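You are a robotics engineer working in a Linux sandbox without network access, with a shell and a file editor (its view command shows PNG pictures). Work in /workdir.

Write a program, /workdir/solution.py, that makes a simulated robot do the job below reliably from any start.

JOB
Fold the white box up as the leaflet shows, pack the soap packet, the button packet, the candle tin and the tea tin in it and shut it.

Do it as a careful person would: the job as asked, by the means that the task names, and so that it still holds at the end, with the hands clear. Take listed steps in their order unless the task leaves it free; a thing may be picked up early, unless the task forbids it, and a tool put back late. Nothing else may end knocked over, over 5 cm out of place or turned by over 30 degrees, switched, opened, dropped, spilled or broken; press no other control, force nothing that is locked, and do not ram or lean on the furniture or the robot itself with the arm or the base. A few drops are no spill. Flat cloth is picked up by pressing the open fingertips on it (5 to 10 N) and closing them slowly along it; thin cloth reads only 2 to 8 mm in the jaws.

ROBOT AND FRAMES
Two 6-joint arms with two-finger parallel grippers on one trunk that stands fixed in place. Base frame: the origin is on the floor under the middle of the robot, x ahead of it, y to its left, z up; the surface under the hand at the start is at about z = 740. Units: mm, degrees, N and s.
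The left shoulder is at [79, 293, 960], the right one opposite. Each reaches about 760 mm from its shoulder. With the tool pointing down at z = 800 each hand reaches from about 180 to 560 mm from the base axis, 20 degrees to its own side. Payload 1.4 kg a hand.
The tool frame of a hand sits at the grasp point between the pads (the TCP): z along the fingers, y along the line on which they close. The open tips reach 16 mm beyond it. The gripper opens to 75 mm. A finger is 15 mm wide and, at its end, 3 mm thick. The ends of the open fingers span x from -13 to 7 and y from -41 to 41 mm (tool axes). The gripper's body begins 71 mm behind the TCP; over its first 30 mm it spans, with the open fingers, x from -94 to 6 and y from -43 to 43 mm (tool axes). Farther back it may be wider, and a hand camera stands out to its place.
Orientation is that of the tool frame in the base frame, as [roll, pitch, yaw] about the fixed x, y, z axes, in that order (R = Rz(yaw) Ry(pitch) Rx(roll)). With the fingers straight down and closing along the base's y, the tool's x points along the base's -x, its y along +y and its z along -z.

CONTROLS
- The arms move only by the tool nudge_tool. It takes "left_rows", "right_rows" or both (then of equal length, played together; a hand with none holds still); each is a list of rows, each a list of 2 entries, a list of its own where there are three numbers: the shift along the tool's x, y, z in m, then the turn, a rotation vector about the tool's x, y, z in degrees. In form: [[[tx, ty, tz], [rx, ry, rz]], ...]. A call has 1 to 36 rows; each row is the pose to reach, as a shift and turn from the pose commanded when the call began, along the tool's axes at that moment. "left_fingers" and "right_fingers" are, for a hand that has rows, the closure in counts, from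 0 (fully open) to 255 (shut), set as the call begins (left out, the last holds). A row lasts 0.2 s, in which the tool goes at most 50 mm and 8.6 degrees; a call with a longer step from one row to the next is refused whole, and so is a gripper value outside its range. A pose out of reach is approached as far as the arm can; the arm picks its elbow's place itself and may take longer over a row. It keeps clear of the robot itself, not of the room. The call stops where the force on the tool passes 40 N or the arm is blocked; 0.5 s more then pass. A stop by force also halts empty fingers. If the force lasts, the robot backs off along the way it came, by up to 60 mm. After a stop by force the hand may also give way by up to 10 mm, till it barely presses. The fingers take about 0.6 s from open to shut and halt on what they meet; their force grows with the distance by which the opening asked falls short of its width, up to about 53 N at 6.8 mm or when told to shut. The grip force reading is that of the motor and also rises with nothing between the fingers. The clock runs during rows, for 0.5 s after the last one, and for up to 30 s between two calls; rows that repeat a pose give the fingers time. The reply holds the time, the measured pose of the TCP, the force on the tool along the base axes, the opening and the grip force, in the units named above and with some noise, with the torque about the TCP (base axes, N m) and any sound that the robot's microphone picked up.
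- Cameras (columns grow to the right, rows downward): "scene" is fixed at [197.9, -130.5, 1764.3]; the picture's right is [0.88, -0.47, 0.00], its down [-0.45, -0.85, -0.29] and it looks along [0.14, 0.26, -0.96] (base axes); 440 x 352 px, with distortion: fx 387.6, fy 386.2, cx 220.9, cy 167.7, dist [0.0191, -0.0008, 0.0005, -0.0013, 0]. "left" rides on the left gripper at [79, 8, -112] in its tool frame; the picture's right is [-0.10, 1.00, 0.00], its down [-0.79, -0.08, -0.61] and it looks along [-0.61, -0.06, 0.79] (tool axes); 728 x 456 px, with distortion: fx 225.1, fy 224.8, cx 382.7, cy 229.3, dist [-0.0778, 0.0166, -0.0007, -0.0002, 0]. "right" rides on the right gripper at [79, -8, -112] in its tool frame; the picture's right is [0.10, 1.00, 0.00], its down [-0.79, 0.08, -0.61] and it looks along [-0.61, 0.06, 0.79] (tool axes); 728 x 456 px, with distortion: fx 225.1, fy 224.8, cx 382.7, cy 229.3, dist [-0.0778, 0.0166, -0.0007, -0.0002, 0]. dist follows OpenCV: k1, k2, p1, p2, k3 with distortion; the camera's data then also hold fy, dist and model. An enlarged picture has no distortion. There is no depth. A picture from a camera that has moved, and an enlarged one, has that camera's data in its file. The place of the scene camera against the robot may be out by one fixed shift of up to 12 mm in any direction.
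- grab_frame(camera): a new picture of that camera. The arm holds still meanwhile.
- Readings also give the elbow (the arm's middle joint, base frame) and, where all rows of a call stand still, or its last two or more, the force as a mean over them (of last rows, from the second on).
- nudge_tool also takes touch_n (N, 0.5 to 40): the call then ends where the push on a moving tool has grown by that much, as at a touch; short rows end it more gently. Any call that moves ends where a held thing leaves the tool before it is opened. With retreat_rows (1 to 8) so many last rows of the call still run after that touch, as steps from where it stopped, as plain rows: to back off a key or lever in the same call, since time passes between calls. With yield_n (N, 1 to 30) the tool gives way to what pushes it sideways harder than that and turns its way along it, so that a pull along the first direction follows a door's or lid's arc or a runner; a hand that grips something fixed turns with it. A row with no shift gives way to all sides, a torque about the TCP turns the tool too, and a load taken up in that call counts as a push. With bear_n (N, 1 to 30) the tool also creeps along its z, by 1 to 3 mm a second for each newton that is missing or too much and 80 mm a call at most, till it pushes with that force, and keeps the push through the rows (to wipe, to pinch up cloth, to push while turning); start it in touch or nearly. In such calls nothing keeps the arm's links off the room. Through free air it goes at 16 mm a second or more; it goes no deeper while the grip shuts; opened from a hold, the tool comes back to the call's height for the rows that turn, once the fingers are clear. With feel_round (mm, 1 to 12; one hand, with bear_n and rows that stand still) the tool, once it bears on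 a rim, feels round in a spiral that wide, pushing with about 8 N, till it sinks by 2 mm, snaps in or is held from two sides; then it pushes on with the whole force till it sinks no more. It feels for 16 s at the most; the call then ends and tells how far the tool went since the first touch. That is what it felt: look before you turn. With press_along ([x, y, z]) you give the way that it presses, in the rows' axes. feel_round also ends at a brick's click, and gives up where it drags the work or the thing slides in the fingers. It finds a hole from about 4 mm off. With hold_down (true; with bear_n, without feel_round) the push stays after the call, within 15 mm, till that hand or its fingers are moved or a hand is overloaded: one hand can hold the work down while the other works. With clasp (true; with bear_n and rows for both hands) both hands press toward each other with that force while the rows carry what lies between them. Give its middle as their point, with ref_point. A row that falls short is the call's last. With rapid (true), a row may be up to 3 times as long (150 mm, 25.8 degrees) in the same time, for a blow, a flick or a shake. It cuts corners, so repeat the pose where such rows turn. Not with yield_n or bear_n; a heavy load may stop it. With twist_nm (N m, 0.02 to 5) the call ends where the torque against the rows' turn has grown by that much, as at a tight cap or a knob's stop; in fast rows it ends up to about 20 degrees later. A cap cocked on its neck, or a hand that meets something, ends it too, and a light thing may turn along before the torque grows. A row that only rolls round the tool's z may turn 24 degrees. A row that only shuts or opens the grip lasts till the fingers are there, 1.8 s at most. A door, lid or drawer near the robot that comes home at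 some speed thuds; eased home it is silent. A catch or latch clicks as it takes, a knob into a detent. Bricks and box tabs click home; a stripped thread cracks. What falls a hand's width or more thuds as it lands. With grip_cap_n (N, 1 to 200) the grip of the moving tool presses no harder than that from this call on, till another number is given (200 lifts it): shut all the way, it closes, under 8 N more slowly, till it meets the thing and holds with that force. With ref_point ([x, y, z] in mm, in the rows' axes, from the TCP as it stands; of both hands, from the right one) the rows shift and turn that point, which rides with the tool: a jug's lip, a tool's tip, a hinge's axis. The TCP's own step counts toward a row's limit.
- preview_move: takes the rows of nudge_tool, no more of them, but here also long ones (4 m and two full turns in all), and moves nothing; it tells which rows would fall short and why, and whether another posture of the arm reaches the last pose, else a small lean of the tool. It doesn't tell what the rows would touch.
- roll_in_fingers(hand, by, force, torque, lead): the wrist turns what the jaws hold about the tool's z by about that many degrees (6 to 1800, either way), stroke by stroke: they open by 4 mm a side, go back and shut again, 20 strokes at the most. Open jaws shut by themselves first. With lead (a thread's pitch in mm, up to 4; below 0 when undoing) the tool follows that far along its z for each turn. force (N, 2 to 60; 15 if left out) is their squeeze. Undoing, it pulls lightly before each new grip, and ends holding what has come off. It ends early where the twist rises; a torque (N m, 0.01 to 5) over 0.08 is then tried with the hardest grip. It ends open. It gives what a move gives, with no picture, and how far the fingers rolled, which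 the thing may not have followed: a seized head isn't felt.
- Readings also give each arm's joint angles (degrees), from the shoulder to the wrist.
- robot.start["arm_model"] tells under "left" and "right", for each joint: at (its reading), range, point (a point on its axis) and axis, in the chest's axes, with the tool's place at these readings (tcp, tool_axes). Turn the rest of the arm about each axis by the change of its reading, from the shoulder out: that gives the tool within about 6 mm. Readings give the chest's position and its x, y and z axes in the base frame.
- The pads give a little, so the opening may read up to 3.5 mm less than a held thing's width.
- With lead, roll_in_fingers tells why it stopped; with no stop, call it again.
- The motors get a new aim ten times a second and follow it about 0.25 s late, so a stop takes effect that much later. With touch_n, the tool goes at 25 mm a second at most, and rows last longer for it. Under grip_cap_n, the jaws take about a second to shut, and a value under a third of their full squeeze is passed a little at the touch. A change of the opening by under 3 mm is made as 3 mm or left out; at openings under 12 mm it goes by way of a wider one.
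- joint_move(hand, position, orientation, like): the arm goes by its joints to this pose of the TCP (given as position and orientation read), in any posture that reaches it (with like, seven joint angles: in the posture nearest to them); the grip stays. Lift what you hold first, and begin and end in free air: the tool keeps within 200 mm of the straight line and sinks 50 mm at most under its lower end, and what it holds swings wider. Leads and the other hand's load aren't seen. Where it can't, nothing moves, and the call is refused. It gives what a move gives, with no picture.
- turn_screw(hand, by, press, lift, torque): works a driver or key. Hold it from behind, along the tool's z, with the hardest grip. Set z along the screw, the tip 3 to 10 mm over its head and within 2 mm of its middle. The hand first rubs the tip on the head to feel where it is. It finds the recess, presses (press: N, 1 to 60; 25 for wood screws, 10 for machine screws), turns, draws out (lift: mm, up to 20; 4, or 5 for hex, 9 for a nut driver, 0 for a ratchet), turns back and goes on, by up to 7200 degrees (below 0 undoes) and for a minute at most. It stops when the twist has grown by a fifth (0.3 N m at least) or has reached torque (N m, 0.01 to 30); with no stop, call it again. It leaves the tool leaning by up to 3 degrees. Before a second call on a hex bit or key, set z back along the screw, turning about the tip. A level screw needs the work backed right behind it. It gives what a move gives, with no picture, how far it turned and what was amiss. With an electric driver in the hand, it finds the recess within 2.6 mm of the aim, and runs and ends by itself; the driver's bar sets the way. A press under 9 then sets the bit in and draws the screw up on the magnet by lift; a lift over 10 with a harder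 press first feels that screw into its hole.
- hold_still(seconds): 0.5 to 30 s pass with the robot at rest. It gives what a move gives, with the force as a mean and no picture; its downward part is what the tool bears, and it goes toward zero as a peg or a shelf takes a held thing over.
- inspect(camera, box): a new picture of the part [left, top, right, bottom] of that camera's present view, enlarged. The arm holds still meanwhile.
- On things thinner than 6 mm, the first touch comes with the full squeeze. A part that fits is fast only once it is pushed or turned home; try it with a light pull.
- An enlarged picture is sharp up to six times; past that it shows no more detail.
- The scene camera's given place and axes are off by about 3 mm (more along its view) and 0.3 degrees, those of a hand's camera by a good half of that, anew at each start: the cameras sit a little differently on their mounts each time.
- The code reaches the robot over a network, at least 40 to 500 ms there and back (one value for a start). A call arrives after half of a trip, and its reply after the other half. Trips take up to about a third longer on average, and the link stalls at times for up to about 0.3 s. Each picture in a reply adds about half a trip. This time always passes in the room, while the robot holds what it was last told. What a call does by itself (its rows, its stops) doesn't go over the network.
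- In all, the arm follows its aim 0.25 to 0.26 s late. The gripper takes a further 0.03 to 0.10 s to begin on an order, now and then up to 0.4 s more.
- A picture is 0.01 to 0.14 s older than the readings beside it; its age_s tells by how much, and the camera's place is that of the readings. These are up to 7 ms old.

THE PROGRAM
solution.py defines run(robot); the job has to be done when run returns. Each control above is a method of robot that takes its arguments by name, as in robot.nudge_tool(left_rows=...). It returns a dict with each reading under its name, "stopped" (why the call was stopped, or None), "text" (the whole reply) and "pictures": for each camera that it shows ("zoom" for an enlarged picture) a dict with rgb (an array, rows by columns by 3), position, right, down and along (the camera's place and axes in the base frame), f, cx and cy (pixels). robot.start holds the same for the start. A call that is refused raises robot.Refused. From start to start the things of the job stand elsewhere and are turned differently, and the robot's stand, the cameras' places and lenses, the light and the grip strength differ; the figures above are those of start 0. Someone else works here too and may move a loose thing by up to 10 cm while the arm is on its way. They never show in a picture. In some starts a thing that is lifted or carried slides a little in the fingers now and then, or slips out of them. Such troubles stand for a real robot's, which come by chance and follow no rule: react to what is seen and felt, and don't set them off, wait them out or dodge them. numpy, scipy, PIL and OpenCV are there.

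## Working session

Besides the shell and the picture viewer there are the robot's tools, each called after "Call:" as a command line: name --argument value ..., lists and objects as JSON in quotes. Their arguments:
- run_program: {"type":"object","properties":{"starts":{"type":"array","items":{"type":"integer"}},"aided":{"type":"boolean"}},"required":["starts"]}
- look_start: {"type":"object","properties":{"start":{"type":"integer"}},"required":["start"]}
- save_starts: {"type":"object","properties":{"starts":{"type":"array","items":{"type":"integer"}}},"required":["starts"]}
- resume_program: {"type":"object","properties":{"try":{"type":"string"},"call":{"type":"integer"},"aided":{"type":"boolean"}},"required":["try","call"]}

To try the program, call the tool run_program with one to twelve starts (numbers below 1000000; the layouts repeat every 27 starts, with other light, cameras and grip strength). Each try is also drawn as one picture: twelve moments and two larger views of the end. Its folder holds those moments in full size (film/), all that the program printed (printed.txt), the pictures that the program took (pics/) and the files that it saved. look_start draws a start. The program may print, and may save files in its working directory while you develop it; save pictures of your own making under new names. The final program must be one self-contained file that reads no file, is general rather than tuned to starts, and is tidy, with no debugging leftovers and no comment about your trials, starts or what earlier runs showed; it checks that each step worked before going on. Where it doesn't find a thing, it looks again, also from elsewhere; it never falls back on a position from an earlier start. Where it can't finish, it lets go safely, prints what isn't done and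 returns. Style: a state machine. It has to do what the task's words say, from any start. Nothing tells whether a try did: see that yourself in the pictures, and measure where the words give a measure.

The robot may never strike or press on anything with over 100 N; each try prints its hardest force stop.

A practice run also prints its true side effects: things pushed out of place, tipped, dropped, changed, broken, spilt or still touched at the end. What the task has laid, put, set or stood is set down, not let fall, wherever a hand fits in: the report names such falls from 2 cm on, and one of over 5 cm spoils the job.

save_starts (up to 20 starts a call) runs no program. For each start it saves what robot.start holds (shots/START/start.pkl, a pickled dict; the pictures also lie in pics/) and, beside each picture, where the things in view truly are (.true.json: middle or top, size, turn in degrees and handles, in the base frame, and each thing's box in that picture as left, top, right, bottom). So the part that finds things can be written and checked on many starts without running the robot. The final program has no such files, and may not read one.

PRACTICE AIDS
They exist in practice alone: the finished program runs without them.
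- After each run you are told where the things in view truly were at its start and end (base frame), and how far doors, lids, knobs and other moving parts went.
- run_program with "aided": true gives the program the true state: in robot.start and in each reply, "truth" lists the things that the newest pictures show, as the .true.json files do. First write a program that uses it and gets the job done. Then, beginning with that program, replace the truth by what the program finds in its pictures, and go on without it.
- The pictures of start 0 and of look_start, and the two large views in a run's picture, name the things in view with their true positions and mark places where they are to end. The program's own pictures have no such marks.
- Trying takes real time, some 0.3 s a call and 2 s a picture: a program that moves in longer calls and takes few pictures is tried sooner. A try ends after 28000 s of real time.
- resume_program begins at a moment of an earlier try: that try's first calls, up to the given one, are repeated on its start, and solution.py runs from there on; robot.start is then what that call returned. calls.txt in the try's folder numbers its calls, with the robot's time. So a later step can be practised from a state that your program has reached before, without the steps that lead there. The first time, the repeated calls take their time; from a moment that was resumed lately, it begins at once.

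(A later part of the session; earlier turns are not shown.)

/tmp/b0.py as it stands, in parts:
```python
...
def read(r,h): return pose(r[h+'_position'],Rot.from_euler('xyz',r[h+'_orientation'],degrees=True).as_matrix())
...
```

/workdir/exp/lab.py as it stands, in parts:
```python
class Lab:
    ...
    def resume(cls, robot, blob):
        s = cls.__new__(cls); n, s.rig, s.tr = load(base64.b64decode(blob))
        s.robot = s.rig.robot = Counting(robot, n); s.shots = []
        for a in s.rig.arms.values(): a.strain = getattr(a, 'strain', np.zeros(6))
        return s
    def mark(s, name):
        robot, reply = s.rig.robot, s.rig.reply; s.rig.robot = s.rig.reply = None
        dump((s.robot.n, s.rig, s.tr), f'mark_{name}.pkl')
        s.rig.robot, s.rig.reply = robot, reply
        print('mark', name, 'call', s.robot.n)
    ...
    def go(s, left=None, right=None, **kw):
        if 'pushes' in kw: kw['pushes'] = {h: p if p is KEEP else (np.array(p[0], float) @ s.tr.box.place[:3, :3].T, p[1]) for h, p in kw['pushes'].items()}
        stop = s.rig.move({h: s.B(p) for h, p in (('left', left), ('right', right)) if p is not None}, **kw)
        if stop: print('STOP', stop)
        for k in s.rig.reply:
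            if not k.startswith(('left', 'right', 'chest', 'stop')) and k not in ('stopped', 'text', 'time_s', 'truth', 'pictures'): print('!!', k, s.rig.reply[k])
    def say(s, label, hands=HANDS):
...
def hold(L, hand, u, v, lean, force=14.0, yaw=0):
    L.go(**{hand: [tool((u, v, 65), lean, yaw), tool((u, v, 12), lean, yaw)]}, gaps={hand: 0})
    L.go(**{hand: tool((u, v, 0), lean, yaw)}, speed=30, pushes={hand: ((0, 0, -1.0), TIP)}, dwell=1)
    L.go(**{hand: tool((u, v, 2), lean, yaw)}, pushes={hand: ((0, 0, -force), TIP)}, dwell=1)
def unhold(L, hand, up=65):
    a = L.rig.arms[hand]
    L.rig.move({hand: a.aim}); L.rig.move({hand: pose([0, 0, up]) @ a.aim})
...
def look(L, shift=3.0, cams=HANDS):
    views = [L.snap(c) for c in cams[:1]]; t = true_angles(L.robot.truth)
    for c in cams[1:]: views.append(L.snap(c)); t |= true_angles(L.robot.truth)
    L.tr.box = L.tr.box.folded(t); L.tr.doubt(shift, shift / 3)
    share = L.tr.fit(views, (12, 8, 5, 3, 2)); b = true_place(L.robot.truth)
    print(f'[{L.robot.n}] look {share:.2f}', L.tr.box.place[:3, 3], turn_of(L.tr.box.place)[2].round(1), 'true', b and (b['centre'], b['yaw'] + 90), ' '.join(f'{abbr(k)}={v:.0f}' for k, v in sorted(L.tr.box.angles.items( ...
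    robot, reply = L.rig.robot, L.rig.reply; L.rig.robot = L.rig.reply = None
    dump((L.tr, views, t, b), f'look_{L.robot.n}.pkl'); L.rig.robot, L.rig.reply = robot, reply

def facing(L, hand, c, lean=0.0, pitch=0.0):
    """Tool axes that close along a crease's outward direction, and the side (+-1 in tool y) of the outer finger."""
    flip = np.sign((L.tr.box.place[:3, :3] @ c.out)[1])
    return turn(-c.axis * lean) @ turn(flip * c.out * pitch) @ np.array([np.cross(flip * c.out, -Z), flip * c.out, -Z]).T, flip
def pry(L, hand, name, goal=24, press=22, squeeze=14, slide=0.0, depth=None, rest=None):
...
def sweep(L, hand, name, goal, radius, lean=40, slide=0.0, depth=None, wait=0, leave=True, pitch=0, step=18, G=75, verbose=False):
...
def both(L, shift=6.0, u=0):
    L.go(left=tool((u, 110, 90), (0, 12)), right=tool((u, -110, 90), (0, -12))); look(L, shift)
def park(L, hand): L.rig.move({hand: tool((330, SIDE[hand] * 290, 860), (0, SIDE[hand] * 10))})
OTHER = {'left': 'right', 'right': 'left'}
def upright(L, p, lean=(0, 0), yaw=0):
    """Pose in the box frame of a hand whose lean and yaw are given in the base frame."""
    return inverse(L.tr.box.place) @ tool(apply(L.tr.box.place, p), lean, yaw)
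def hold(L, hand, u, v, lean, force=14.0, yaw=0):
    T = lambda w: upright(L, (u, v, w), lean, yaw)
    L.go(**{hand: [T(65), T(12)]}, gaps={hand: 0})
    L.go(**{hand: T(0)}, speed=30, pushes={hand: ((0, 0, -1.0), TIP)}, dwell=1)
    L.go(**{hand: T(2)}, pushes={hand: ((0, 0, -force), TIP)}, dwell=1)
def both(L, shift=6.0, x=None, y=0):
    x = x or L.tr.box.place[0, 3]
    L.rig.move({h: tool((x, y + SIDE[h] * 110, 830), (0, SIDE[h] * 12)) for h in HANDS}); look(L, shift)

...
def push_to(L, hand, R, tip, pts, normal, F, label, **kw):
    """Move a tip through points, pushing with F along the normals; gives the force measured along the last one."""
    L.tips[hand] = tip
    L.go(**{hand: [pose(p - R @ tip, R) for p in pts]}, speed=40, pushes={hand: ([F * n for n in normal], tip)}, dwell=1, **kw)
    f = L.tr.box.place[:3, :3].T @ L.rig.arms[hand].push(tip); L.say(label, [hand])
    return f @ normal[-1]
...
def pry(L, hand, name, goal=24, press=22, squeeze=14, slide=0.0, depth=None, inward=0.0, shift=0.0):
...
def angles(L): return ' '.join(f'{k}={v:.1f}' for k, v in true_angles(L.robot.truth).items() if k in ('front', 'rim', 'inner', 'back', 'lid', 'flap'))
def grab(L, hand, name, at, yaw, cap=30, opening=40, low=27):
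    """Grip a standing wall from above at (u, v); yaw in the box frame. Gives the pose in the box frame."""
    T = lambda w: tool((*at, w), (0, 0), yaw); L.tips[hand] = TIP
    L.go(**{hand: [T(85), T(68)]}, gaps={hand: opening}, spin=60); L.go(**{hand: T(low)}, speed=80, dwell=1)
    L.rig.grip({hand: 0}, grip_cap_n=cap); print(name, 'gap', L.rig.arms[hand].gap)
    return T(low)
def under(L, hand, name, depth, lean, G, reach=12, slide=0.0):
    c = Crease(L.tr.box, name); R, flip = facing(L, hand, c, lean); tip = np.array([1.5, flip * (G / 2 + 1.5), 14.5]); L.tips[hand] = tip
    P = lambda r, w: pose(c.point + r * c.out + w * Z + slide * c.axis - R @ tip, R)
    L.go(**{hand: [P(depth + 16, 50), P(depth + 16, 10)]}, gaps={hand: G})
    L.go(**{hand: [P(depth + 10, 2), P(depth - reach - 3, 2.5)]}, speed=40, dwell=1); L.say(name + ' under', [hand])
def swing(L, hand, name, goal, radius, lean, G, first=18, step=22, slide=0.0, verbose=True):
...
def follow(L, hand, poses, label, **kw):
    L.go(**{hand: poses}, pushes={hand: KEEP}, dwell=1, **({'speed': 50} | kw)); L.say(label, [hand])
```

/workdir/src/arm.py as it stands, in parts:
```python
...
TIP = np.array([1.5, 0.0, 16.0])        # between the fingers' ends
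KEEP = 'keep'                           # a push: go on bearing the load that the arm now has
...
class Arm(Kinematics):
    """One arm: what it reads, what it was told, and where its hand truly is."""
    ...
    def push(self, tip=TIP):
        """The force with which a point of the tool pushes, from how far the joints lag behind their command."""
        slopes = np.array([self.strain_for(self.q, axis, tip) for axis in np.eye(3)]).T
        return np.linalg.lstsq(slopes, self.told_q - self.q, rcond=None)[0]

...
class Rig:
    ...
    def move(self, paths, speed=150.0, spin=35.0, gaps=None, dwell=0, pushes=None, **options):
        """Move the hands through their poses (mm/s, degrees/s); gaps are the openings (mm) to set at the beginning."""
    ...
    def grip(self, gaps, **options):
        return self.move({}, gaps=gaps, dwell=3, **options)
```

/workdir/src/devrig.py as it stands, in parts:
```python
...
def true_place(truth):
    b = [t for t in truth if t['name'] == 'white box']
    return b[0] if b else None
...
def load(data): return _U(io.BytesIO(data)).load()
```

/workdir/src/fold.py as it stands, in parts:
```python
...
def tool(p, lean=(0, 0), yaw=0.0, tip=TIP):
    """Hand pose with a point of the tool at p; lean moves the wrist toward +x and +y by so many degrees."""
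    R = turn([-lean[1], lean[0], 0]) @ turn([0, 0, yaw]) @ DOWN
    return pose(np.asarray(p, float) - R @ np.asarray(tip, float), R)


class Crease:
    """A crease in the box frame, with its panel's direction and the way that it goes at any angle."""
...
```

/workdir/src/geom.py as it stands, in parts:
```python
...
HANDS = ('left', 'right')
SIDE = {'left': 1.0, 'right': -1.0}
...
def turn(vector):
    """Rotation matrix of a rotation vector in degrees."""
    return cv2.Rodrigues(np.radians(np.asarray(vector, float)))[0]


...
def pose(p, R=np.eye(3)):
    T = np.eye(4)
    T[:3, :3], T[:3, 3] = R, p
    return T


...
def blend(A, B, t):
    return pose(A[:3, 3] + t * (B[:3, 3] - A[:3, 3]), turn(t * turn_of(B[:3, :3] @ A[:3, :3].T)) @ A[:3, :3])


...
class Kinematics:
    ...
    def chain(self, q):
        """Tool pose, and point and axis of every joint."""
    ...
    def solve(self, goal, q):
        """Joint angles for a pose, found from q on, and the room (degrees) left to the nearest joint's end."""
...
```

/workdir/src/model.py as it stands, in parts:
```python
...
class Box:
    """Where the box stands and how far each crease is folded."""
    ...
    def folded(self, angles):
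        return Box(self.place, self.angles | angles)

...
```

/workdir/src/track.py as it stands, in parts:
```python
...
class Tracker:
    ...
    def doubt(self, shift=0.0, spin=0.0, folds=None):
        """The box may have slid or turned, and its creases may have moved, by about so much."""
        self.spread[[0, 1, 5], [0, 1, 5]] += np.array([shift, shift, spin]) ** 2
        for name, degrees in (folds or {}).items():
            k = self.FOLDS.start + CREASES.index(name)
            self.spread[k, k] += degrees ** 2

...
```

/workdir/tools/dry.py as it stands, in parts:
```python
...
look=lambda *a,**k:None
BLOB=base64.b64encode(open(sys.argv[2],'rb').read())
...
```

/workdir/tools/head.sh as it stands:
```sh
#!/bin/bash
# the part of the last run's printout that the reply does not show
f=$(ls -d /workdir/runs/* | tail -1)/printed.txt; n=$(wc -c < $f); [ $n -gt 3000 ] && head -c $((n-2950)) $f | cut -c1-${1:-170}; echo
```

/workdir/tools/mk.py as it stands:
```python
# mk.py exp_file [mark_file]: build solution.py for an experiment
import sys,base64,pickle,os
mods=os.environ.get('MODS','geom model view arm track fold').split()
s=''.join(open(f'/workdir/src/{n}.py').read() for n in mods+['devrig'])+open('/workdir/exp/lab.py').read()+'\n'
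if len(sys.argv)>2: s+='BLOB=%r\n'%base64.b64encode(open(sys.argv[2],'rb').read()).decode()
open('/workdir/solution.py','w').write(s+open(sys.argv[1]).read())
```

Call:
resume_program --try "031_start20" --call 274 --aided true

```text
start 20: the program ran to its end; ended at 479 s after 111 calls; force stops 0; side effects: none; picture: runs/036_start20/film.png
truly, at the start (base frame, mm): white box middle [367.0, -48.0, 741.0], turned -92.0 degrees; soap packet middle [405.0, 237.0, 749.0], turned 151.0 degrees; white box inside top [369.0, -48.0, 743.0], turned -92.0 degrees; button packet middle [279.0, -283.0, 749.0], turned 14.0 degrees; candle tin middle [323.0, 162.0, 750.0], turned -76.0 degrees; tea tin middle [466.0, -270.0, 750.0], turned -94.0 degrees; white box left front ear middle [277.0, 75.0, 741.0], turned to -0.0 degrees (shut 90.0, open 0.0); white box right side middle [363.0, -168.0, 741.0], turned to 0.0 degrees (shut 90.0, open 0.0); white box left side middle [372.0, 72.0, 741.0], turned to 0.0 degrees (shut 90.0, open 0.0); white box right front ear middle [268.0, -165.0, 741.0], turned to -0.0 degrees (shut 90.0, open 0.0); white box right back ear middle [455.0, -171.0, 741.0], turned to 0.0 degrees (shut 90.0, open 0.0); white box front wall middle [275.0, -45.0, 741.0], turned to -0.0 degrees (shut 90.0, open 0.0); white box left back ear middle [464.0, 68.0, 741.0], turned to 0.0 degrees (shut 90.0, open 0.0); white box wall top middle [248.0, -44.0, 741.0], turned to -0.0 degrees (shut 90.0, open 0.0); white box inner wall middle [221.0, -43.0, 741.0], turned to -0.0 degrees (shut 90.0, open 0.0); white box back wall middle [460.0, -52.0, 741.0], turned to -0.0 degrees (shut 90.0, open 0.0)
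truly, at the end (base frame, mm): white box middle [331.0, -54.0, 742.0], turned -3.0 degrees; soap packet middle [400.0, 388.0, 749.0], turned -180.0 degrees; white box inside top [331.0, -53.0, 743.0], turned -3.0 degrees; button packet middle [222.0, -336.0, 749.0], turned 14.0 degrees; candle tin middle [290.0, 387.0, 750.0], turned -77.0 degrees; tea tin middle [466.0, -270.0, 750.0], turned -94.0 degrees; white box inner wall middle [327.0, -130.0, 795.0], turned to 59.8 degrees (shut 90.0, open 0.0); white box wall top middle [326.0, -152.0, 782.0], turned to 43.8 degrees (shut 90.0, open 0.0); white box front wall middle [326.0, -138.0, 760.0], turned to 52.1 degrees (shut 90.0, open 0.0); white box right front ear middle [398.0, -128.0, 769.0], turned to 81.2 degrees (shut 90.0, open 0.0); white box left front ear middle [255.0, -121.0, 769.0], turned to 80.3 degrees (shut 90.0, open 0.0); white box right side middle [431.0, -60.0, 765.0], turned to 82.0 degrees (shut 90.0, open 0.0); white box left side middle [231.0, -49.0, 765.0], turned to 80.8 degrees (shut 90.0, open 0.0); white box lid middle [341.0, 126.0, 741.0], turned to -0.0 degrees (shut 90.0, open 0.0); white box right back ear middle [410.0, 14.0, 768.0], turned to 75.0 degrees (shut 90.0, open 0.0); white box back wall middle [336.0, 38.0, 741.0], turned to -0.0 degrees (shut 90.0, open 0.0)
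truly, parts that move: white box left front ear turns from 90 (shut) to 0 (open) degrees: -0 at the start, -1.6 to 151.9 on the way, 80.3 at the end; white box right side turns from 90 (shut) to 0 (open) degrees: 0 at the start, 0 to 92.1 on the way, 82 at the end; white box left side turns from 90 (shut) to 0 (open) degrees: 0 at the start, 0 to 90 on the way, 80.8 at the end; white box right front ear turns from 90 (shut) to 0 (open) degrees: -0 at the start, -1.3 to 151.8 on the way, 81.2 at the end; white box right back ear turns from 90 (shut) to 0 (open) degrees: 0 at the start, -1.2 to 142.5 on the way, 75 at the end; white box front wall turns from 90 (shut) to 0 (open) degrees: -0 at the start, -0 to 90.8 on the way, 52.1 at the end; white box left back ear turns from 90 (shut) to 0 (open) degrees: 0 at the start, -1.7 to 142.3 on the way, 74.7 at the end; white box wall top turns from 90 (shut) to 0 (open) degrees: -0 at the start, -0 to 78.4 on the way, 43.8 at the end
7.9  -1.1  74. ] lag [ 0.8 -1.2 -1.1] push [ 2.3  0.3 -8.4] 
!! the right forearm leant on something, up to 17 N 
[341] 90 27: (330,-53,87,z745 t3) back=3 inner=13 LFE=93 RFE=94 rim=15 | r tip [-49.7  -1.5  79.1] lag [ 3.3 -1.5  7. ] push [ -1.3  -1.1 -11.6] 
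!! the right forearm leant on something, up to 14 N 
[343] 70 47: (330,-53,87) back=1 front=89 inner=14 LFE=91 RFE=95 rim=17 | r tip [-54.7  -0.6  73.1] lag [14.3 -0.7  3.9] push [ -2.9  -1.1 -10.9] 
!! the right forearm leant on something, up to 9 N 
[345] 48 69: (330,-53,87) front=66 LFE=83 rim=42 | r tip [-72.9  -1.1  68.2] lag [11.5 -1.2  8.2] push [ -2.5  -0.4 -12.1] 
!! the right forearm leant on something, up to 7 N 
[351] released: (330,-53,87) front=49 inner=1 LFE=80 rim=30
mark over call 351
[355] (70, 44, 3): (330,-53,87) front=74 LFE=85 rim=33 | r tip [-74.7   2.1  79.8] lag [-3.2  1.9 -0. ] push [ 2.   0.  -2.8] 
[357] (86, 56, 6): (330,-53,87) front=91 inner=4 LFE=100 rim=45 | r tip [-45.9   2.2  72.2] lag [-2.6  2.   1.4] push [ 2.8  0.2 -3.7] 
[359] (90, 70, 9): (330,-53,87) inner=9 LFE=105 LS=82 rim=63 | r tip [-38.6   2.2  61.2] lag [-4.6  2.1  2. ] push [ 4.8  0.2 -6. ] 
[361] (90, 84, 10): (330,-53,87) inner=18 LFE=103 LS=85 rim=69 | r tip [-29.6   0.6  54.5] lag [2.8 0.4 4.6] push [ 5.5 -0.  -8. ] 
[363] G 42 z 40: (330,-53,87) inner=34 LFE=97 LS=87 rim=71 | r tip [-28.6  -0.2  44. ] lag [ 0.7 -0.3  4.1] push [  5.2  -0.4 -10.5] 
[365] G 38 z 33: (330,-53,87) inner=53 LFE=93 RFE=90 rim=72 | r tip [-31.3  -0.6  31.7] lag [ 1.2 -0.7 -1.3] push [ 3.3 -0.2 -9. ] 
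[367] G 32 z 26: (330,-53,87) inner=66 rim=76 | r tip [-37.1  -0.9  22.7] lag [ 1.1 -1.1 -3.3] push [ 1.9 -0.2 -6.7] 
[369] G 25 z 20: (330,-53,87) inner=78 LFE=92 LS=88 rim=78 | r tip [-44.6  -1.7  18.7] lag [ 0.5 -1.9 -1.3] push [ 1.3  0.  -5.7] 
STOP stopped in row 2 (right hand): the held thing left the tool; the commanded pose is now the measured one
[371] G 18 z 17: (330,-53,87) front=88 inner=90 LFE=90 RBE=78 RS=90 rim=74 | r tip [-51.2  -0.5  19.7] lag [ 0.6  0.2 -0. ] push [0. 0. 0.] 
[373] shut 8.4: (331,-50,87) front=90 inner=111 RS=92 rim=69 | r tip [-57.2  -0.8  19.6] lag [ 2.4 -0.9  1.6] push [ 0.   0.1 -0.8] 
mark shut call 373
[375] open: (331,-54,87) front=56 inner=60 LFE=82 LS=81 RBE=76 RFE=87 RS=90 rim=44
[377] released: (331,-54,87) front=52 LFE=80
[385] look 0.77 [331.5 -56.2 740. ] 86.2 true ([331.0, -54.0, 742.0], 87.0) front=52 inner=60 LBE=75 LFE=80 LS=81 RBE=75 RFE=81 RS=82 rim=44
mark tray call 385
```

```bash
cd /workdir && tools/head.sh 150 | tail -8; ls runs/036_start20/film; sed -n '336,346p' runs/036_start20/calls.txt | cut -c1-150
```

```text
[290] look 0.86 [327.  -61.9 740. ] 88.8 true ([327.0, -61.0, 742.0], 89.0) LBE=75 LFE=80 LS=79 RBE=75 RFE=80 RS=82
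side gap 2.3
[304] front under: (321,-55,90,z749 t4) front=1 LS=86 | r tip [-160.9   -0.4    2.9] lag [-4.2 -0.5 -1. ] push [ 1.7 -0.3 -1.1] 
[326]    98 reads 98 r 87 ax 0.2 tr 2.1: (329,-54,88) front=88 inner=6 LFE=89 LS=79 RFE=90 RS=92 rim=7
[328]    98 reads 98 r 86 ax 0.1 tr 1.7: (329,-54,88) 
[330] released: (329,-54,88) front=46 inner=1 LFE=80 RBE=76 rim=1
[331] loo

00_236s.png
01_251s.png
02_268s.png
03_298s.png
04_315s.png
05_332s.png
06_350s.png
07_368s.png
08_388s.png
09_432s.png
10_456s.png
11_479s.png
336 427.3 s preview_move
337 430.1 s nudge_tool
338 430.4 s preview_move
339 432.5 s nudge_tool
340 432.8 s preview_move
341 434.5 s nudge_tool
342 434.9 s preview_move
343 436.3 s nudge_tool
344 436.6 s preview_move
345 438.1 s nudge_tool
346 438.4 s preview_move
```

View /workdir/runs/036_start20/film.png

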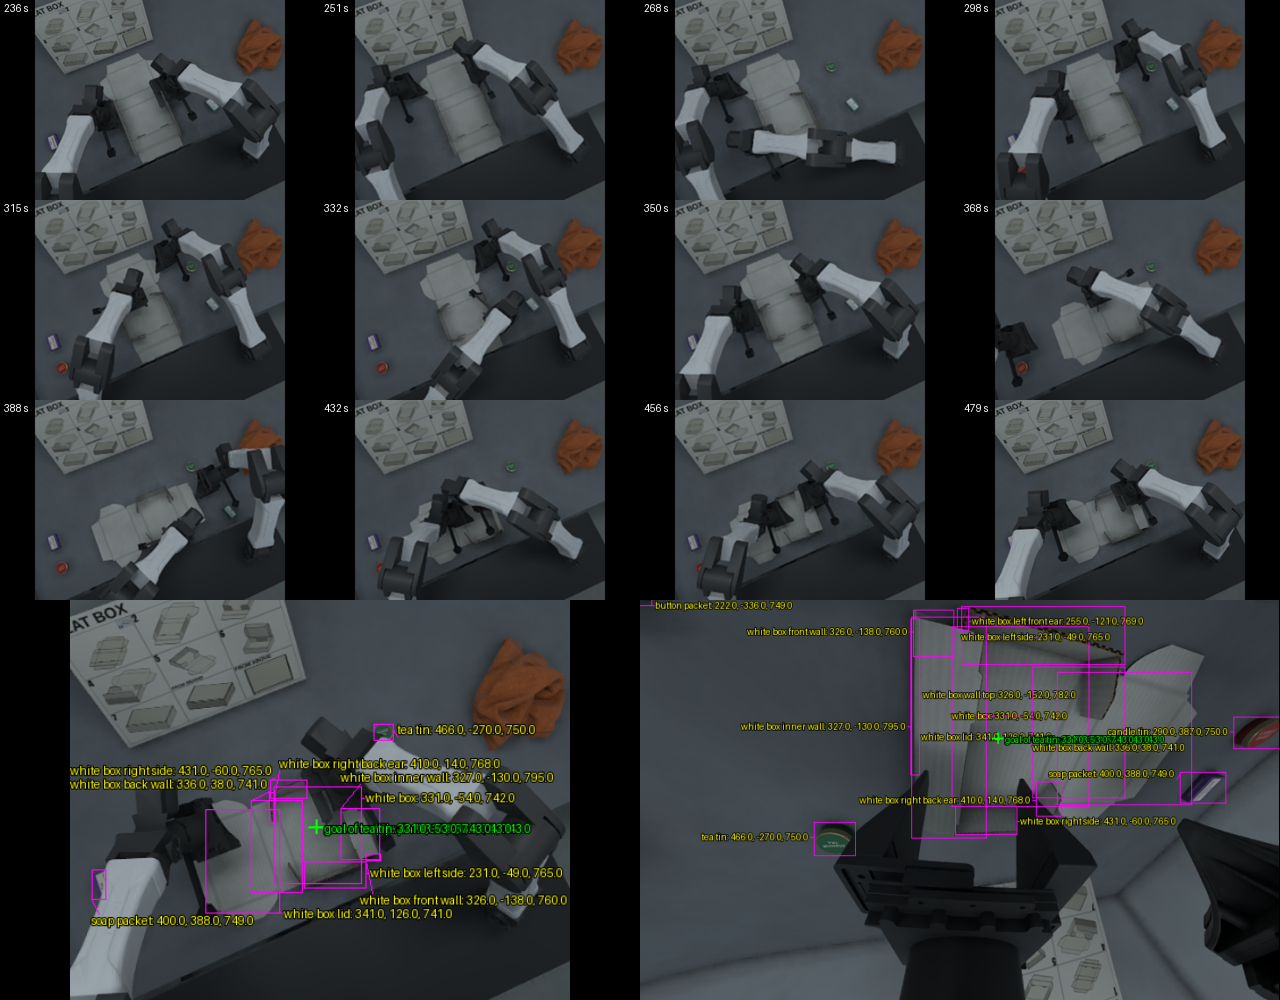

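```bash
cd /workdir
cat > exp/e22.py <<'EOF'
def d(a): return np.array([-np.cos(np.radians(a)), 0, np.sin(np.radians(a))])
def roll_point(phi, rim, inner, rho, behind=1.5):
    return np.array([-69.2, 0, 1.4]) + 47 * d(phi) + 6.8 * d(phi + rim) + rho * d(phi + rim + inner) - (1.4 + behind) * d(phi + rim + inner + 90)
def raise_front(L):
    hand='right'; lean=48; G=30
    L.go(right=upright(L,(-190,0,80),(0,-30)))
    T=grab(L,'left','side',(20,102),-180)
    L.go(left=pose(20*Z)@T,dwell=1)
    under(L,hand,'front',99.5,lean,G,reach=9)
    L.go(left=pose(3*Z)@T,speed=50,dwell=1); L.rig.grip({'left':36}); L.go(left=pose(45*Z)@T)
    hold(L,'left',25,0,(0,28),18); look(L,6)
    R,tip,A,F=swing(L,hand,'front',96,92,lean,G,verbose=False); L.mark('up')
    B=np.array([-67.5,0,48.4]); F=3.5
    for t,r in ((108,46),(120,46),(133,46),(148,45),(163,43),(175,42)):
        F=min(7,push_to(L,hand,R,tip,[B+r*d(t)-2.9*d(t+90)],[d(t+90)],F,f'dir {t}'))
    pts=[roll_point(90,50,5,36),roll_point(70,40,0,36),roll_point(45,33,0,36,8)]
    L.go(right=[pose(p-R@tip,R) for p in pts+[pts[-1]+[-10,0,30]]],speed=80); L.say('released',[]); look(L,3,('right',)); L.mark('over')
def cage(L):
    hand='right'; c=Crease(L.tr.box,'front'); G=34; a=L.rig.arms[hand]
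    def P(p,lean,G):
        R,flip=facing(L,hand,c,lean); tip=np.array([1.5,-flip*(G/2+1.5),15]); L.tips[hand]=tip
        return pose(np.array(p,float)-R@tip,R)
    p=roll_point(48,36,0,22,12)
    L.go(right=[P(p+[-18,0,40],25,G),P(p,25,G)],gaps={hand:G},speed=100,grip_cap_n=200)
    for t in ((70,46,3),(86,58,6),(90,76,9),(90,92,12)):
        follow(L,hand,[P(roll_point(*t,20),20,G)],f'{t}')
    for lean,z in ((14,40),(8,31),(3,21),(0,14)):
        follow(L,hand,[P((-72.5+G*np.cos(np.radians(lean))+1.5,0,z),lean,G)],f'z {z}')
    L.mark('caged')
    L.go(right=P((-38,0,14),0,G),pushes={hand:((0,0,-12),TIP)},dwell=1); L.say('press',[hand])
    L.go(right=P((-38,0,14),0,G),pushes={hand:((0,0,-12),TIP)},gaps={hand:0},dwell=5); L.say(f'shut {a.gap}',[hand]); L.mark('shut')
    L.go(right=P((-48,0,14),0,G),pushes={hand:((0,0,-24),TIP)},gaps={hand:0},grip_cap_n=12,dwell=5); L.say(f'pressed {a.gap}',[hand])
    L.rig.move({hand:a.place}); L.rig.grip({hand:70}); L.say('open',[]); L.rig.move({hand:pose(60*Z)@a.aim}); L.say('released',[])
def run(robot):
    L=Lab.resume(robot,BLOB)
    raise_front(L); cage(L); unhold(L,'left'); both(L); L.mark('tray')
EOF
python3 tools/dry.py exp/e22.py runs/031_start20/mark_across.pkl 2>&1 | grep -i -E "warn|err|fail"; python3 tools/mk.py exp/e22.py runs/031_start20/mark_across.pkl
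```

```text
(no output)
```

Call:
resume_program --try "031_start20" --call 290 --aided true

```text
start 20: the program ran to its end; ended at 473 s after 93 calls; force stops 2, the hardest at 43 N; side effects: none; picture: runs/037_start20/film.png
truly, at the start (base frame, mm): white box middle [367.0, -48.0, 741.0], turned -92.0 degrees; soap packet middle [405.0, 237.0, 749.0], turned 151.0 degrees; white box inside top [369.0, -48.0, 743.0], turned -92.0 degrees; button packet middle [279.0, -283.0, 749.0], turned 14.0 degrees; candle tin middle [323.0, 162.0, 750.0], turned -76.0 degrees; tea tin middle [466.0, -270.0, 750.0], turned -94.0 degrees; white box left front ear middle [277.0, 75.0, 741.0], turned to -0.0 degrees (shut 90.0, open 0.0); white box right side middle [363.0, -168.0, 741.0], turned to 0.0 degrees (shut 90.0, open 0.0); white box left side middle [372.0, 72.0, 741.0], turned to 0.0 degrees (shut 90.0, open 0.0); white box right front ear middle [268.0, -165.0, 741.0], turned to -0.0 degrees (shut 90.0, open 0.0); white box right back ear middle [455.0, -171.0, 741.0], turned to 0.0 degrees (shut 90.0, open 0.0); white box front wall middle [275.0, -45.0, 741.0], turned to -0.0 degrees (shut 90.0, open 0.0); white box left back ear middle [464.0, 68.0, 741.0], turned to 0.0 degrees (shut 90.0, open 0.0); white box wall top middle [248.0, -44.0, 741.0], turned to -0.0 degrees (shut 90.0, open 0.0); white box inner wall middle [221.0, -43.0, 741.0], turned to -0.0 degrees (shut 90.0, open 0.0); white box back wall middle [460.0, -52.0, 741.0], turned to -0.0 degrees (shut 90.0, open 0.0)
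truly, at the end (base frame, mm): white box middle [324.0, 27.0, 742.0], turned 0.0 degrees; soap packet middle [400.0, 388.0, 749.0], turned -180.0 degrees; white box inside top [324.0, 29.0, 743.0], turned 0.0 degrees; button packet middle [279.0, -283.0, 749.0], turned 14.0 degrees; candle tin middle [290.0, 387.0, 750.0], turned -77.0 degrees; tea tin middle [466.0, -270.0, 750.0], turned -94.0 degrees; white box wall top middle [324.0, -39.0, 790.0], turned to 72.3 degrees (shut 90.0, open 0.0); white box front wall middle [324.0, -42.0, 765.0], turned to 89.7 degrees (shut 90.0, open 0.0); white box inner wall middle [324.0, -35.0, 767.0], turned to 106.5 degrees (shut 90.0, open 0.0); white box left front ear middle [256.0, -39.0, 766.0], turned to 89.6 degrees (shut 90.0, open 0.0); white box right back ear middle [395.0, 100.0, 766.0], turned to 74.0 degrees (shut 90.0, open 0.0); white box back wall middle [324.0, 120.0, 742.0], turned to -0.0 degrees (shut 90.0, open 0.0); white box left back ear middle [252.0, 100.0, 766.0], turned to 74.5 degrees (shut 90.0, open 0.0); white box right side middle [421.0, 27.0, 765.0], turned to 88.4 degrees (shut 90.0, open 0.0); white box lid middle [324.0, 208.0, 742.0], turned to 0.0 degrees (shut 90.0, open 0.0); white box left side middle [226.0, 27.0, 765.0], turned to 88.4 degrees (shut 90.0, open 0.0)
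truly, parts that move: white box left front ear turns from 90 (shut) to 0 (open) degrees: -0 at the start, -0 to 113.7 on the way, 89.6 at the end; white box right side turns from 90 (shut) to 0 (open) degrees: 0 at the start, 0 to 90.2 on the way, 88.4 at the end; white box left side turns from 90 (shut) to 0 (open) degrees: 0 at the start, 0 to 90.1 on the way, 88.4 at the end; white box right front ear turns from 90 (shut) to 0 (open) degrees: -0 at the start, -0 to 116.8 on the way, 89.6 at the end; white box right back ear turns from 90 (shut) to 0 (open) degrees: 0 at the start, 0 to 74.9 on the way, 74 at the end; white box front wall turns from 90 (shut) to 0 (open) degrees: -0 at the start, -0 to 94.4 on the way, 89.7 at the end; white box left back ear turns from 90 (shut) to 0 (open) degrees: 0 at the start, 0 to 74.8 on the way, 74.5 at the end; white box wall top turns from 90 (shut) to 0 (open) degrees: -0 at the start, -0 to 96.8 on the way, 72.3 at the end
66.5] lag [-0.8  1.3  2.8] push [ 3.6 -0.3 -6.8] 
[342] dir 175: (329,5,90) front=93 inner=19 LFE=112 LS=82 RFE=112 RS=82 rim=59 | r tip [-27.4   1.5  59.4] lag [-1.4  1.3  4.5] push [ 3.6 -0.4 -9.4] 
[344] released: (329,5,90) front=54 inner=6 LFE=81 RFE=82 rim=30
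[345] look 0.93 [329.9   5.  739.9] 88.9 true ([329.0, 5.0, 741.0], 90.0) front=53 inner=6 LBE=75 LFE=81 LS=81 RBE=75 RFE=82 RS=82 rim=30
mark over call 345
[349] (70, 46, 3): (329,5,90) front=75 LFE=86 LS=79 RFE=86 RS=80 rim=31 | r tip [-77.9   1.6  69.7] lag [-2.7  1.4 -0.9] push [ 1.3  0.3 -1.7] 
[351] (86, 58, 6): (329,5,90) front=92 inner=10 LFE=98 RFE=99 rim=40 | r tip [-55.2   2.   65.1] lag [-4.   1.9  0.3] push [ 2.7  0.2 -2.8] 
[353] (90, 76, 9): (329,5,90) inner=15 RFE=100 rim=42 | r tip [-52.8   1.9  62.7] lag [-9.8  1.8  8. ] push [ 7.6 -0.  -9.5] 
[355] (90, 92, 12): (329,5,90) front=93 LFE=109 LS=80 RFE=108 rim=55 | r tip [-48.2   1.7  57.4] lag [-5.8  1.6 11.3] push [ 12.9  -0.4 -17.1] 
[357] z 40: (329,5,90) inner=17 LFE=110 LS=82 RFE=110 RS=82 rim=59 | r tip [-46.1   1.7  55. ] lag [-8.   1.5 15. ] push [ 15.8  -0.8 -26.7] 
STOP stopped in row 4 (right hand): the force on the tool passed its limit at 43 N (the readings are from after the stop); the commanded pose is now the measured one
[359] z 31: (325,7,89) front=92 inner=13 LFE=102 LS=83 RFE=102 RS=83 rim=61 | r tip [-47.5   6.6  57.9] lag [0.7 0.4 0. ] push [0. 0. 0.] 
[361] z 21: (325,7,89) inner=26 rim=60 | r tip [-47.2   5.2  53.2] lag [-10.    5.   32.2] push [  4.9  -0.3 -16.3] 
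STOP stopped in row 5 (right hand): the force on the tool passed its limit at 41 N (the readings are from after the stop); the commanded pose is now the measured one
[363] z 14: (322,6,89) inner=21 LFE=98 LS=84 RFE=97 RS=85 rim=62 | r tip [-48.9   8.7  56.6] lag [-0.1 -0.5  0. ] push [0. 0. 0.] 
mark caged call 363
[365] press: (322,2,89) front=90 inner=49 LFE=90 LS=90 RFE=90 RS=90 rim=97 | r tip [-40.2   4.1   3.8] lag [ -2.    4.  -10.2] push [-0.3 -0.6 -7.4] 
[367] shut 8.7: (324,10,89) inner=110 LS=88 RS=88 rim=70 | r tip [-44.8   2.6   3.6] lag [ -6.7   2.5 -10.4] push [ 0.5 -0.3 -7.8] 
mark shut call 367
[369] pressed 8.7: (324,10,89)  | r tip [-46.    3.3   1.8] lag [  2.1   3.1 -12.2] push [  0.6  -0.3 -17.9] 
[373] open: (324,27,90) inner=107 rim=72
[375] released: (324,27,90) 
[383] look 0.36 [329.4  22.9 739.8] 90.2 true ([324.0, 27.0, 742.0], 90.0) front=90 inner=107 LBE=75 LFE=90 LS=81 RBE=74 RFE=90 RS=88 rim=72
mark tray call 383
```

```bash
cd /workdir && tools/head.sh 150
```

```text
side gap 2.3
[304] front under: (328,4,90,z750 t4) LBE=75 LFE=80 LS=86 RBE=75 RFE=80 | r tip [-160.9   -0.6    2.9] lag [-4.2 -0.7 -1. ] push [ 2.  -0.3 -1.1] 
[318] look 0.43 [332.8   6.8 739.9] 89.8 true ([329.0, 5.0, 741.0], 90.0) front=3 inner=1 LBE=75 LFE=80 LS=81 RBE=75 RFE=80 RS=82 rim=1
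[328]    96 reads 95 r 92 ax 0.6 tr 2.5: (329,5,90) front=90 inner=7 LFE=91 LS=79 RFE=91 RS=79 rim=8
[330]    96 reads 95 r 92 ax 0.4 tr 2.5: (329,5,90) 
mark up call 330
[332] dir 108: (329,5,90) front=93 inner=8 LFE=102 RFE=103 rim=10 | r tip [-56.8   2.   94.4] lag [-0.7  1.8  1.4] push [ 3.5 -0.  -1.6] 
```

```bash
cd /workdir
python3 - <<'EOF'
s=open('/workdir/exp/lab.py').read()
s=s.replace("""    L.tr.box = L.tr.box.folded(t); L.tr.doubt(shift, shift / 3)
""","""    L.tr.box = L.tr.box.folded(t); b = true_place(L.robot.truth)
    if b: L.tr.box = Box(pose([*b['centre'][:2], 740], turn([0, 0, b['yaw'] + 90])), L.tr.box.angles); shift = 2
    L.tr.doubt(shift, shift / 3)
""").replace("(12, 8, 5, 3, 2)); b =","(5, 3, 2)); b =")
open('/workdir/exp/lab.py','w').write(s)
EOF
cat > exp/e23.py <<'EOF'
def run(robot):
    L=Lab.resume(robot,BLOB); hand='right'; look(L); park(L,'left')
    T=lambda w,v=0: tool((-63.5,v,w),(0,0),-90+45)
    L.go(right=[T(90),T(58)],gaps={hand:0},grip_cap_n=200)
    L.go(right=T(49),speed=30,pushes={hand:((0,0,-1),TIP)},dwell=1); L.say('touch',[hand])
    for F in (6,12,18,24,28):
        L.go(right=T(50),pushes={hand:((0,0,-F),TIP)},dwell=2); L.say(f'{F}',[hand]); print([l for l in L.rig.reply['text'].split('\n') if not l.startswith(('left','right','chest','time','truth'))][:3])
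    L.go(right=[T(50),T(90)]); L.say('off',[]); both(L); L.mark('tray')
EOF
python3 tools/mk.py exp/e23.py runs/037_start20/mark_tray.pkl
```

```text
(no output)
```

Call:
resume_program --try "037_start20" --call 383 --aided true

```text
start 20: the program ran to its end; ended at 496 s after 24 calls; force stops 2, the hardest at 43 N; side effects: none; picture: runs/038_start20/film.png
truly, at the start (base frame, mm): white box middle [367.0, -48.0, 741.0], turned -92.0 degrees; soap packet middle [405.0, 237.0, 749.0], turned 151.0 degrees; white box inside top [369.0, -48.0, 743.0], turned -92.0 degrees; button packet middle [279.0, -283.0, 749.0], turned 14.0 degrees; candle tin middle [323.0, 162.0, 750.0], turned -76.0 degrees; tea tin middle [466.0, -270.0, 750.0], turned -94.0 degrees; white box left front ear middle [277.0, 75.0, 741.0], turned to -0.0 degrees (shut 90.0, open 0.0); white box right side middle [363.0, -168.0, 741.0], turned to 0.0 degrees (shut 90.0, open 0.0); white box left side middle [372.0, 72.0, 741.0], turned to 0.0 degrees (shut 90.0, open 0.0); white box right front ear middle [268.0, -165.0, 741.0], turned to -0.0 degrees (shut 90.0, open 0.0); white box right back ear middle [455.0, -171.0, 741.0], turned to 0.0 degrees (shut 90.0, open 0.0); white box front wall middle [275.0, -45.0, 741.0], turned to -0.0 degrees (shut 90.0, open 0.0); white box left back ear middle [464.0, 68.0, 741.0], turned to 0.0 degrees (shut 90.0, open 0.0); white box wall top middle [248.0, -44.0, 741.0], turned to -0.0 degrees (shut 90.0, open 0.0); white box inner wall middle [221.0, -43.0, 741.0], turned to -0.0 degrees (shut 90.0, open 0.0); white box back wall middle [460.0, -52.0, 741.0], turned to -0.0 degrees (shut 90.0, open 0.0)
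truly, at the end (base frame, mm): white box middle [323.0, 25.0, 742.0], turned 0.0 degrees; soap packet middle [400.0, 388.0, 749.0], turned -180.0 degrees; white box inside top [323.0, 27.0, 743.0], turned 0.0 degrees; button packet middle [279.0, -283.0, 749.0], turned 14.0 degrees; candle tin middle [290.0, 387.0, 750.0], turned -77.0 degrees; tea tin middle [466.0, -270.0, 750.0], turned -94.0 degrees; white box wall top middle [323.0, -41.0, 788.0], turned to 94.0 degrees (shut 90.0, open 0.0); white box front wall middle [323.0, -44.0, 765.0], turned to 89.4 degrees (shut 90.0, open 0.0); white box inner wall middle [323.0, -37.0, 765.0], turned to 85.2 degrees (shut 90.0, open 0.0); white box left front ear middle [256.0, -41.0, 765.0], turned to 89.6 degrees (shut 90.0, open 0.0); white box right back ear middle [394.0, 98.0, 765.0], turned to 74.0 degrees (shut 90.0, open 0.0); white box back wall middle [323.0, 118.0, 742.0], turned to -0.0 degrees (shut 90.0, open 0.0); white box left back ear middle [252.0, 98.0, 765.0], turned to 74.5 degrees (shut 90.0, open 0.0); white box right side middle [420.0, 25.0, 765.0], turned to 89.8 degrees (shut 90.0, open 0.0); white box left side middle [227.0, 25.0, 765.0], turned to 89.8 degrees (shut 90.0, open 0.0); white box lid middle [323.0, 205.0, 741.0], turned to 0.0 degrees (shut 90.0, open 0.0)
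truly, parts that move: white box left front ear turns from 90 (shut) to 0 (open) degrees: -0 at the start, -0 to 113.7 on the way, 89.6 at the end; white box right side turns from 90 (shut) to 0 (open) degrees: 0 at the start, 0 to 90.2 on the way, 89.8 at the end; white box left side turns from 90 (shut) to 0 (open) degrees: 0 at the start, 0 to 90.1 on the way, 89.8 at the end; white box right front ear turns from 90 (shut) to 0 (open) degrees: -0 at the start, -0 to 116.8 on the way, 89.6 at the end; white box right back ear turns from 90 (shut) to 0 (open) degrees: 0 at the start, 0 to 74.9 on the way, 74 at the end; white box front wall turns from 90 (shut) to 0 (open) degrees: -0 at the start, -0 to 94.4 on the way, 89.4 at the end; white box left back ear turns from 90 (shut) to 0 (open) degrees: 0 at the start, 0 to 74.8 on the way, 74.5 at the end; white box wall top turns from 90 (shut) to 0 (open) degrees: -0 at the start, -0 to 96.8 on the way, 94 at the end
[385] look 0.64 [325.2  26.3 740. ] 89.5 true ([324.0, 27.0, 742.0], 90.0) front=90 inner=107 LBE=75 LFE=90 LS=81 RBE=74 RFE=90 RS=88 rim=72
!! heard click, click
[391] touch: (324,27,90) front=90 inner=98 LFE=90 LS=89 RBE=74 RFE=90 RS=89 rim=81 | r tip [-59.2  -4.3  50.1] lag [ 4.4 -4.4  1.1] push [-0.4  0.7 -1.2] 
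[393] 6: (324,27,90)  | r tip [-59.4  -4.4  49.3] lag [ 4.2 -4.5 -0.7] push [-0.4  0.6 -5.4] 
['stops so far: 2, the hardest at 43 N']
[395] 12: (324,27,90) inner=94 rim=85 | r tip [-59.2  -3.9  47.8] lag [ 4.5 -4.1 -2.2] push [ -0.3   0.6 -10.7] 
['stops so far: 2, the hardest at 43 N']
[397] 18: (324,27,90) inner=89 rim=90 | r tip [-59.7  -4.3  46.2] lag [ 4.  -4.4 -3.8] push [ -0.4   0.5 -15.9] 
['stops so far: 2, the hardest at 43 N']
[399] 24: (324,27,90) front=90 inner=86 LS=90 RS=90 rim=94 | r tip [-59.2  -4.2  44.6] lag [ 4.5 -4.3 -5.4] push [ -0.4   0.4 -21.3] 
['stops so far: 2, the hardest at 43 N']
[401] 28: (324,27,90)  | r tip [-61.   -2.1  40.9] lag [ 2.6 -2.2 -9.1] push [ -0.4   0.3 -23.9] 
['stops so far: 2, the hardest at 43 N']
[403] off: (323,25,90) front=89
[407] look 0.73 [323.8  24.  740. ] 89.2 true ([323.0, 25.0, 742.0], 90.0) front=89 inner=85 LBE=74 LFE=90 LS=90 RBE=74 RFE=90 RS=90 rim=94
mark tray call 407
```

```bash
cd /workdir
cat >> exp/lab.py <<'EOF'
def shift(L, hand, side, x, y, heading, u=0):
    goal = pose([x, y, 740], turn([0, 0, heading])); start = L.tr.box.place; s = SIDE[side]
    T = grab(L, hand, side, (u, s * (96.5 + 30 * np.cos(np.radians(L.tr.box.angles[side + ' side'])))), 0)
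    L.rig.move({hand: [blend(start, goal, t) @ T for t in np.linspace(0, 1, 8)[1:]]}, speed=70, spin=30, dwell=1)
    L.tr.box = Box(goal, L.tr.box.angles); L.rig.grip({hand: 36}); L.go(**{hand: pose(45 * Z) @ T}); L.say('shifted', [])
EOF
cat > exp/e24.py <<'EOF'
def wings(L):
    park(L,'left'); shift(L,'right','right',270,0,0); both(L,x=380)
    for hand in HANDS:
        s=SIDE[hand]; H=OTHER[hand]; park(L,H)
        pry(L,hand,hand+' wing',goal=29,squeeze=16,slide=s*12)
        L.go(**{hand:tool((190,s*170,90),(0,s*30))})
        hold(L,H,185,-s*10,(-8,-s*22),16)
        sweep(L,hand,hand+' wing',168,31,wait=5,verbose=False,G=34,slide=s*12,step=24)
        unhold(L,H)
    both(L,x=380); L.mark('wings')
def flap(L):
    park(L,'left'); shift(L,'right','right',325,-60,90); both(L,y=20); park(L,'right')
    pry(L,'left','flap',goal=29,squeeze=17,press=24)
    L.go(left=upright(L,(320,0,90),(0,30)))
    hold(L,'right',185,10,(-8,-30),20)
    sweep(L,'left','flap',140,32,verbose=True,G=34,step=24)
    unhold(L,'right',90); both(L,y=20); L.mark('flap')
def run(robot):
    L=Lab.resume(robot,BLOB)
    wings(L); flap(L)
EOF
python3 tools/dry.py exp/e24.py runs/038_start20/mark_tray.pkl 2>&1 | grep -i -E "warn|err|fail"; python3 tools/mk.py exp/e24.py runs/038_start20/mark_tray.pkl
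```

```text
Failure: the left hand cannot reach [463.  89. 766.] (joints [ 29.  81.  23.  87. 103.  32.])
```

```bash
cd /workdir && sed -i "s/270,0,0); both(L,x=380)/248,0,0,u=15); both(L,x=380)/; s/slide=s\*12/slide=s*4/g; s/325,-60,90)/325,-60,90,u=15)/" exp/e24.py && python3 tools/dry.py exp/e24.py runs/038_start20/mark_tray.pkl 2>&1 | grep -i -E "warn|err|fail"; python3 tools/mk.py exp/e24.py runs/038_start20/mark_tray.pkl
```

```text
   WARN right clearance 112 room 2 [ 48.  71.  27.  79.  89. -44.] [417.  52. 826.]
   WARN right clearance -12 room 64 [ 52.  46. 100.   2.  77.  53.] [309. 131. 763.]
   WARN right clearance -6 room 65 [ 52.  46. 101.   2.  77.  53.] [309. 131. 763.]
```

```bash
cd /workdir && cat > /tmp/c.py <<'EOF'
exec(open('/workdir/tools/dev.py').read())
st=pickle.load(open('/workdir/shots/20/start.pkl','rb')); a=Arm(st,'right')
for lean in ((-8,-30),(0,-30),(0,-22),(5,-30)):
    q,room=a.solve(tool((315,125,742),lean),a.q); T,p,_=a.chain(q); print(lean,q.round(),room.round(),p[2:].round().tolist())
EOF
python3 /tmp/c.py
```

```text
(-8, -30) [ 50.  47. 100.   5.  78.  54.] 64.0 [[195.0, -137.0, 1141.0], [313.0, 5.0, 969.0], [358.0, 59.0, 923.0], [341.0, 50.0, 874.0]]
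(0, -30) [48. 51. 92. 14. 70. 52.] 66.0 [[210.0, -133.0, 1127.0], [341.0, 12.0, 968.0], [385.0, 61.0, 915.0], [360.0, 52.0, 869.0]]
(0, -22) [50. 53. 83. 27. 76. 52.] 61.0 [[209.0, -123.0, 1117.0], [346.0, 40.0, 982.0], [385.0, 86.0, 923.0], [360.0, 70.0, 878.0]]
(5, -30) [47. 54. 87. 20. 66. 51.] 64.0 [[220.0, -130.0, 1116.0], [359.0, 17.0, 965.0], [401.0, 62.0, 909.0], [373.0, 53.0, 865.0]]
```

```bash
cd /workdir && sed -i "s/hold(L,'right',185,10,(-8,-30),20)/hold(L,'right',185,0,(0,-27),20)/; s/(-8,-s\*22),16/(-12,-s*22),16/" exp/e24.py && sed -i "s/both(L,y=20)/both(L,y=0)/g; s/both(L,x=380)/both(L,x=360)/g" exp/e24.py && python3 tools/dry.py exp/e24.py runs/038_start20/mark_tray.pkl 2>&1 | grep -i -E -B1 "warn|err|fail"; python3 tools/mk.py exp/e24.py runs/038_start20/mark_tray.pkl
```

```text
   WARN right clearance 112 room 2 [ 48.  71.  27.  79.  89. -44.] [417.  52. 826.]
```

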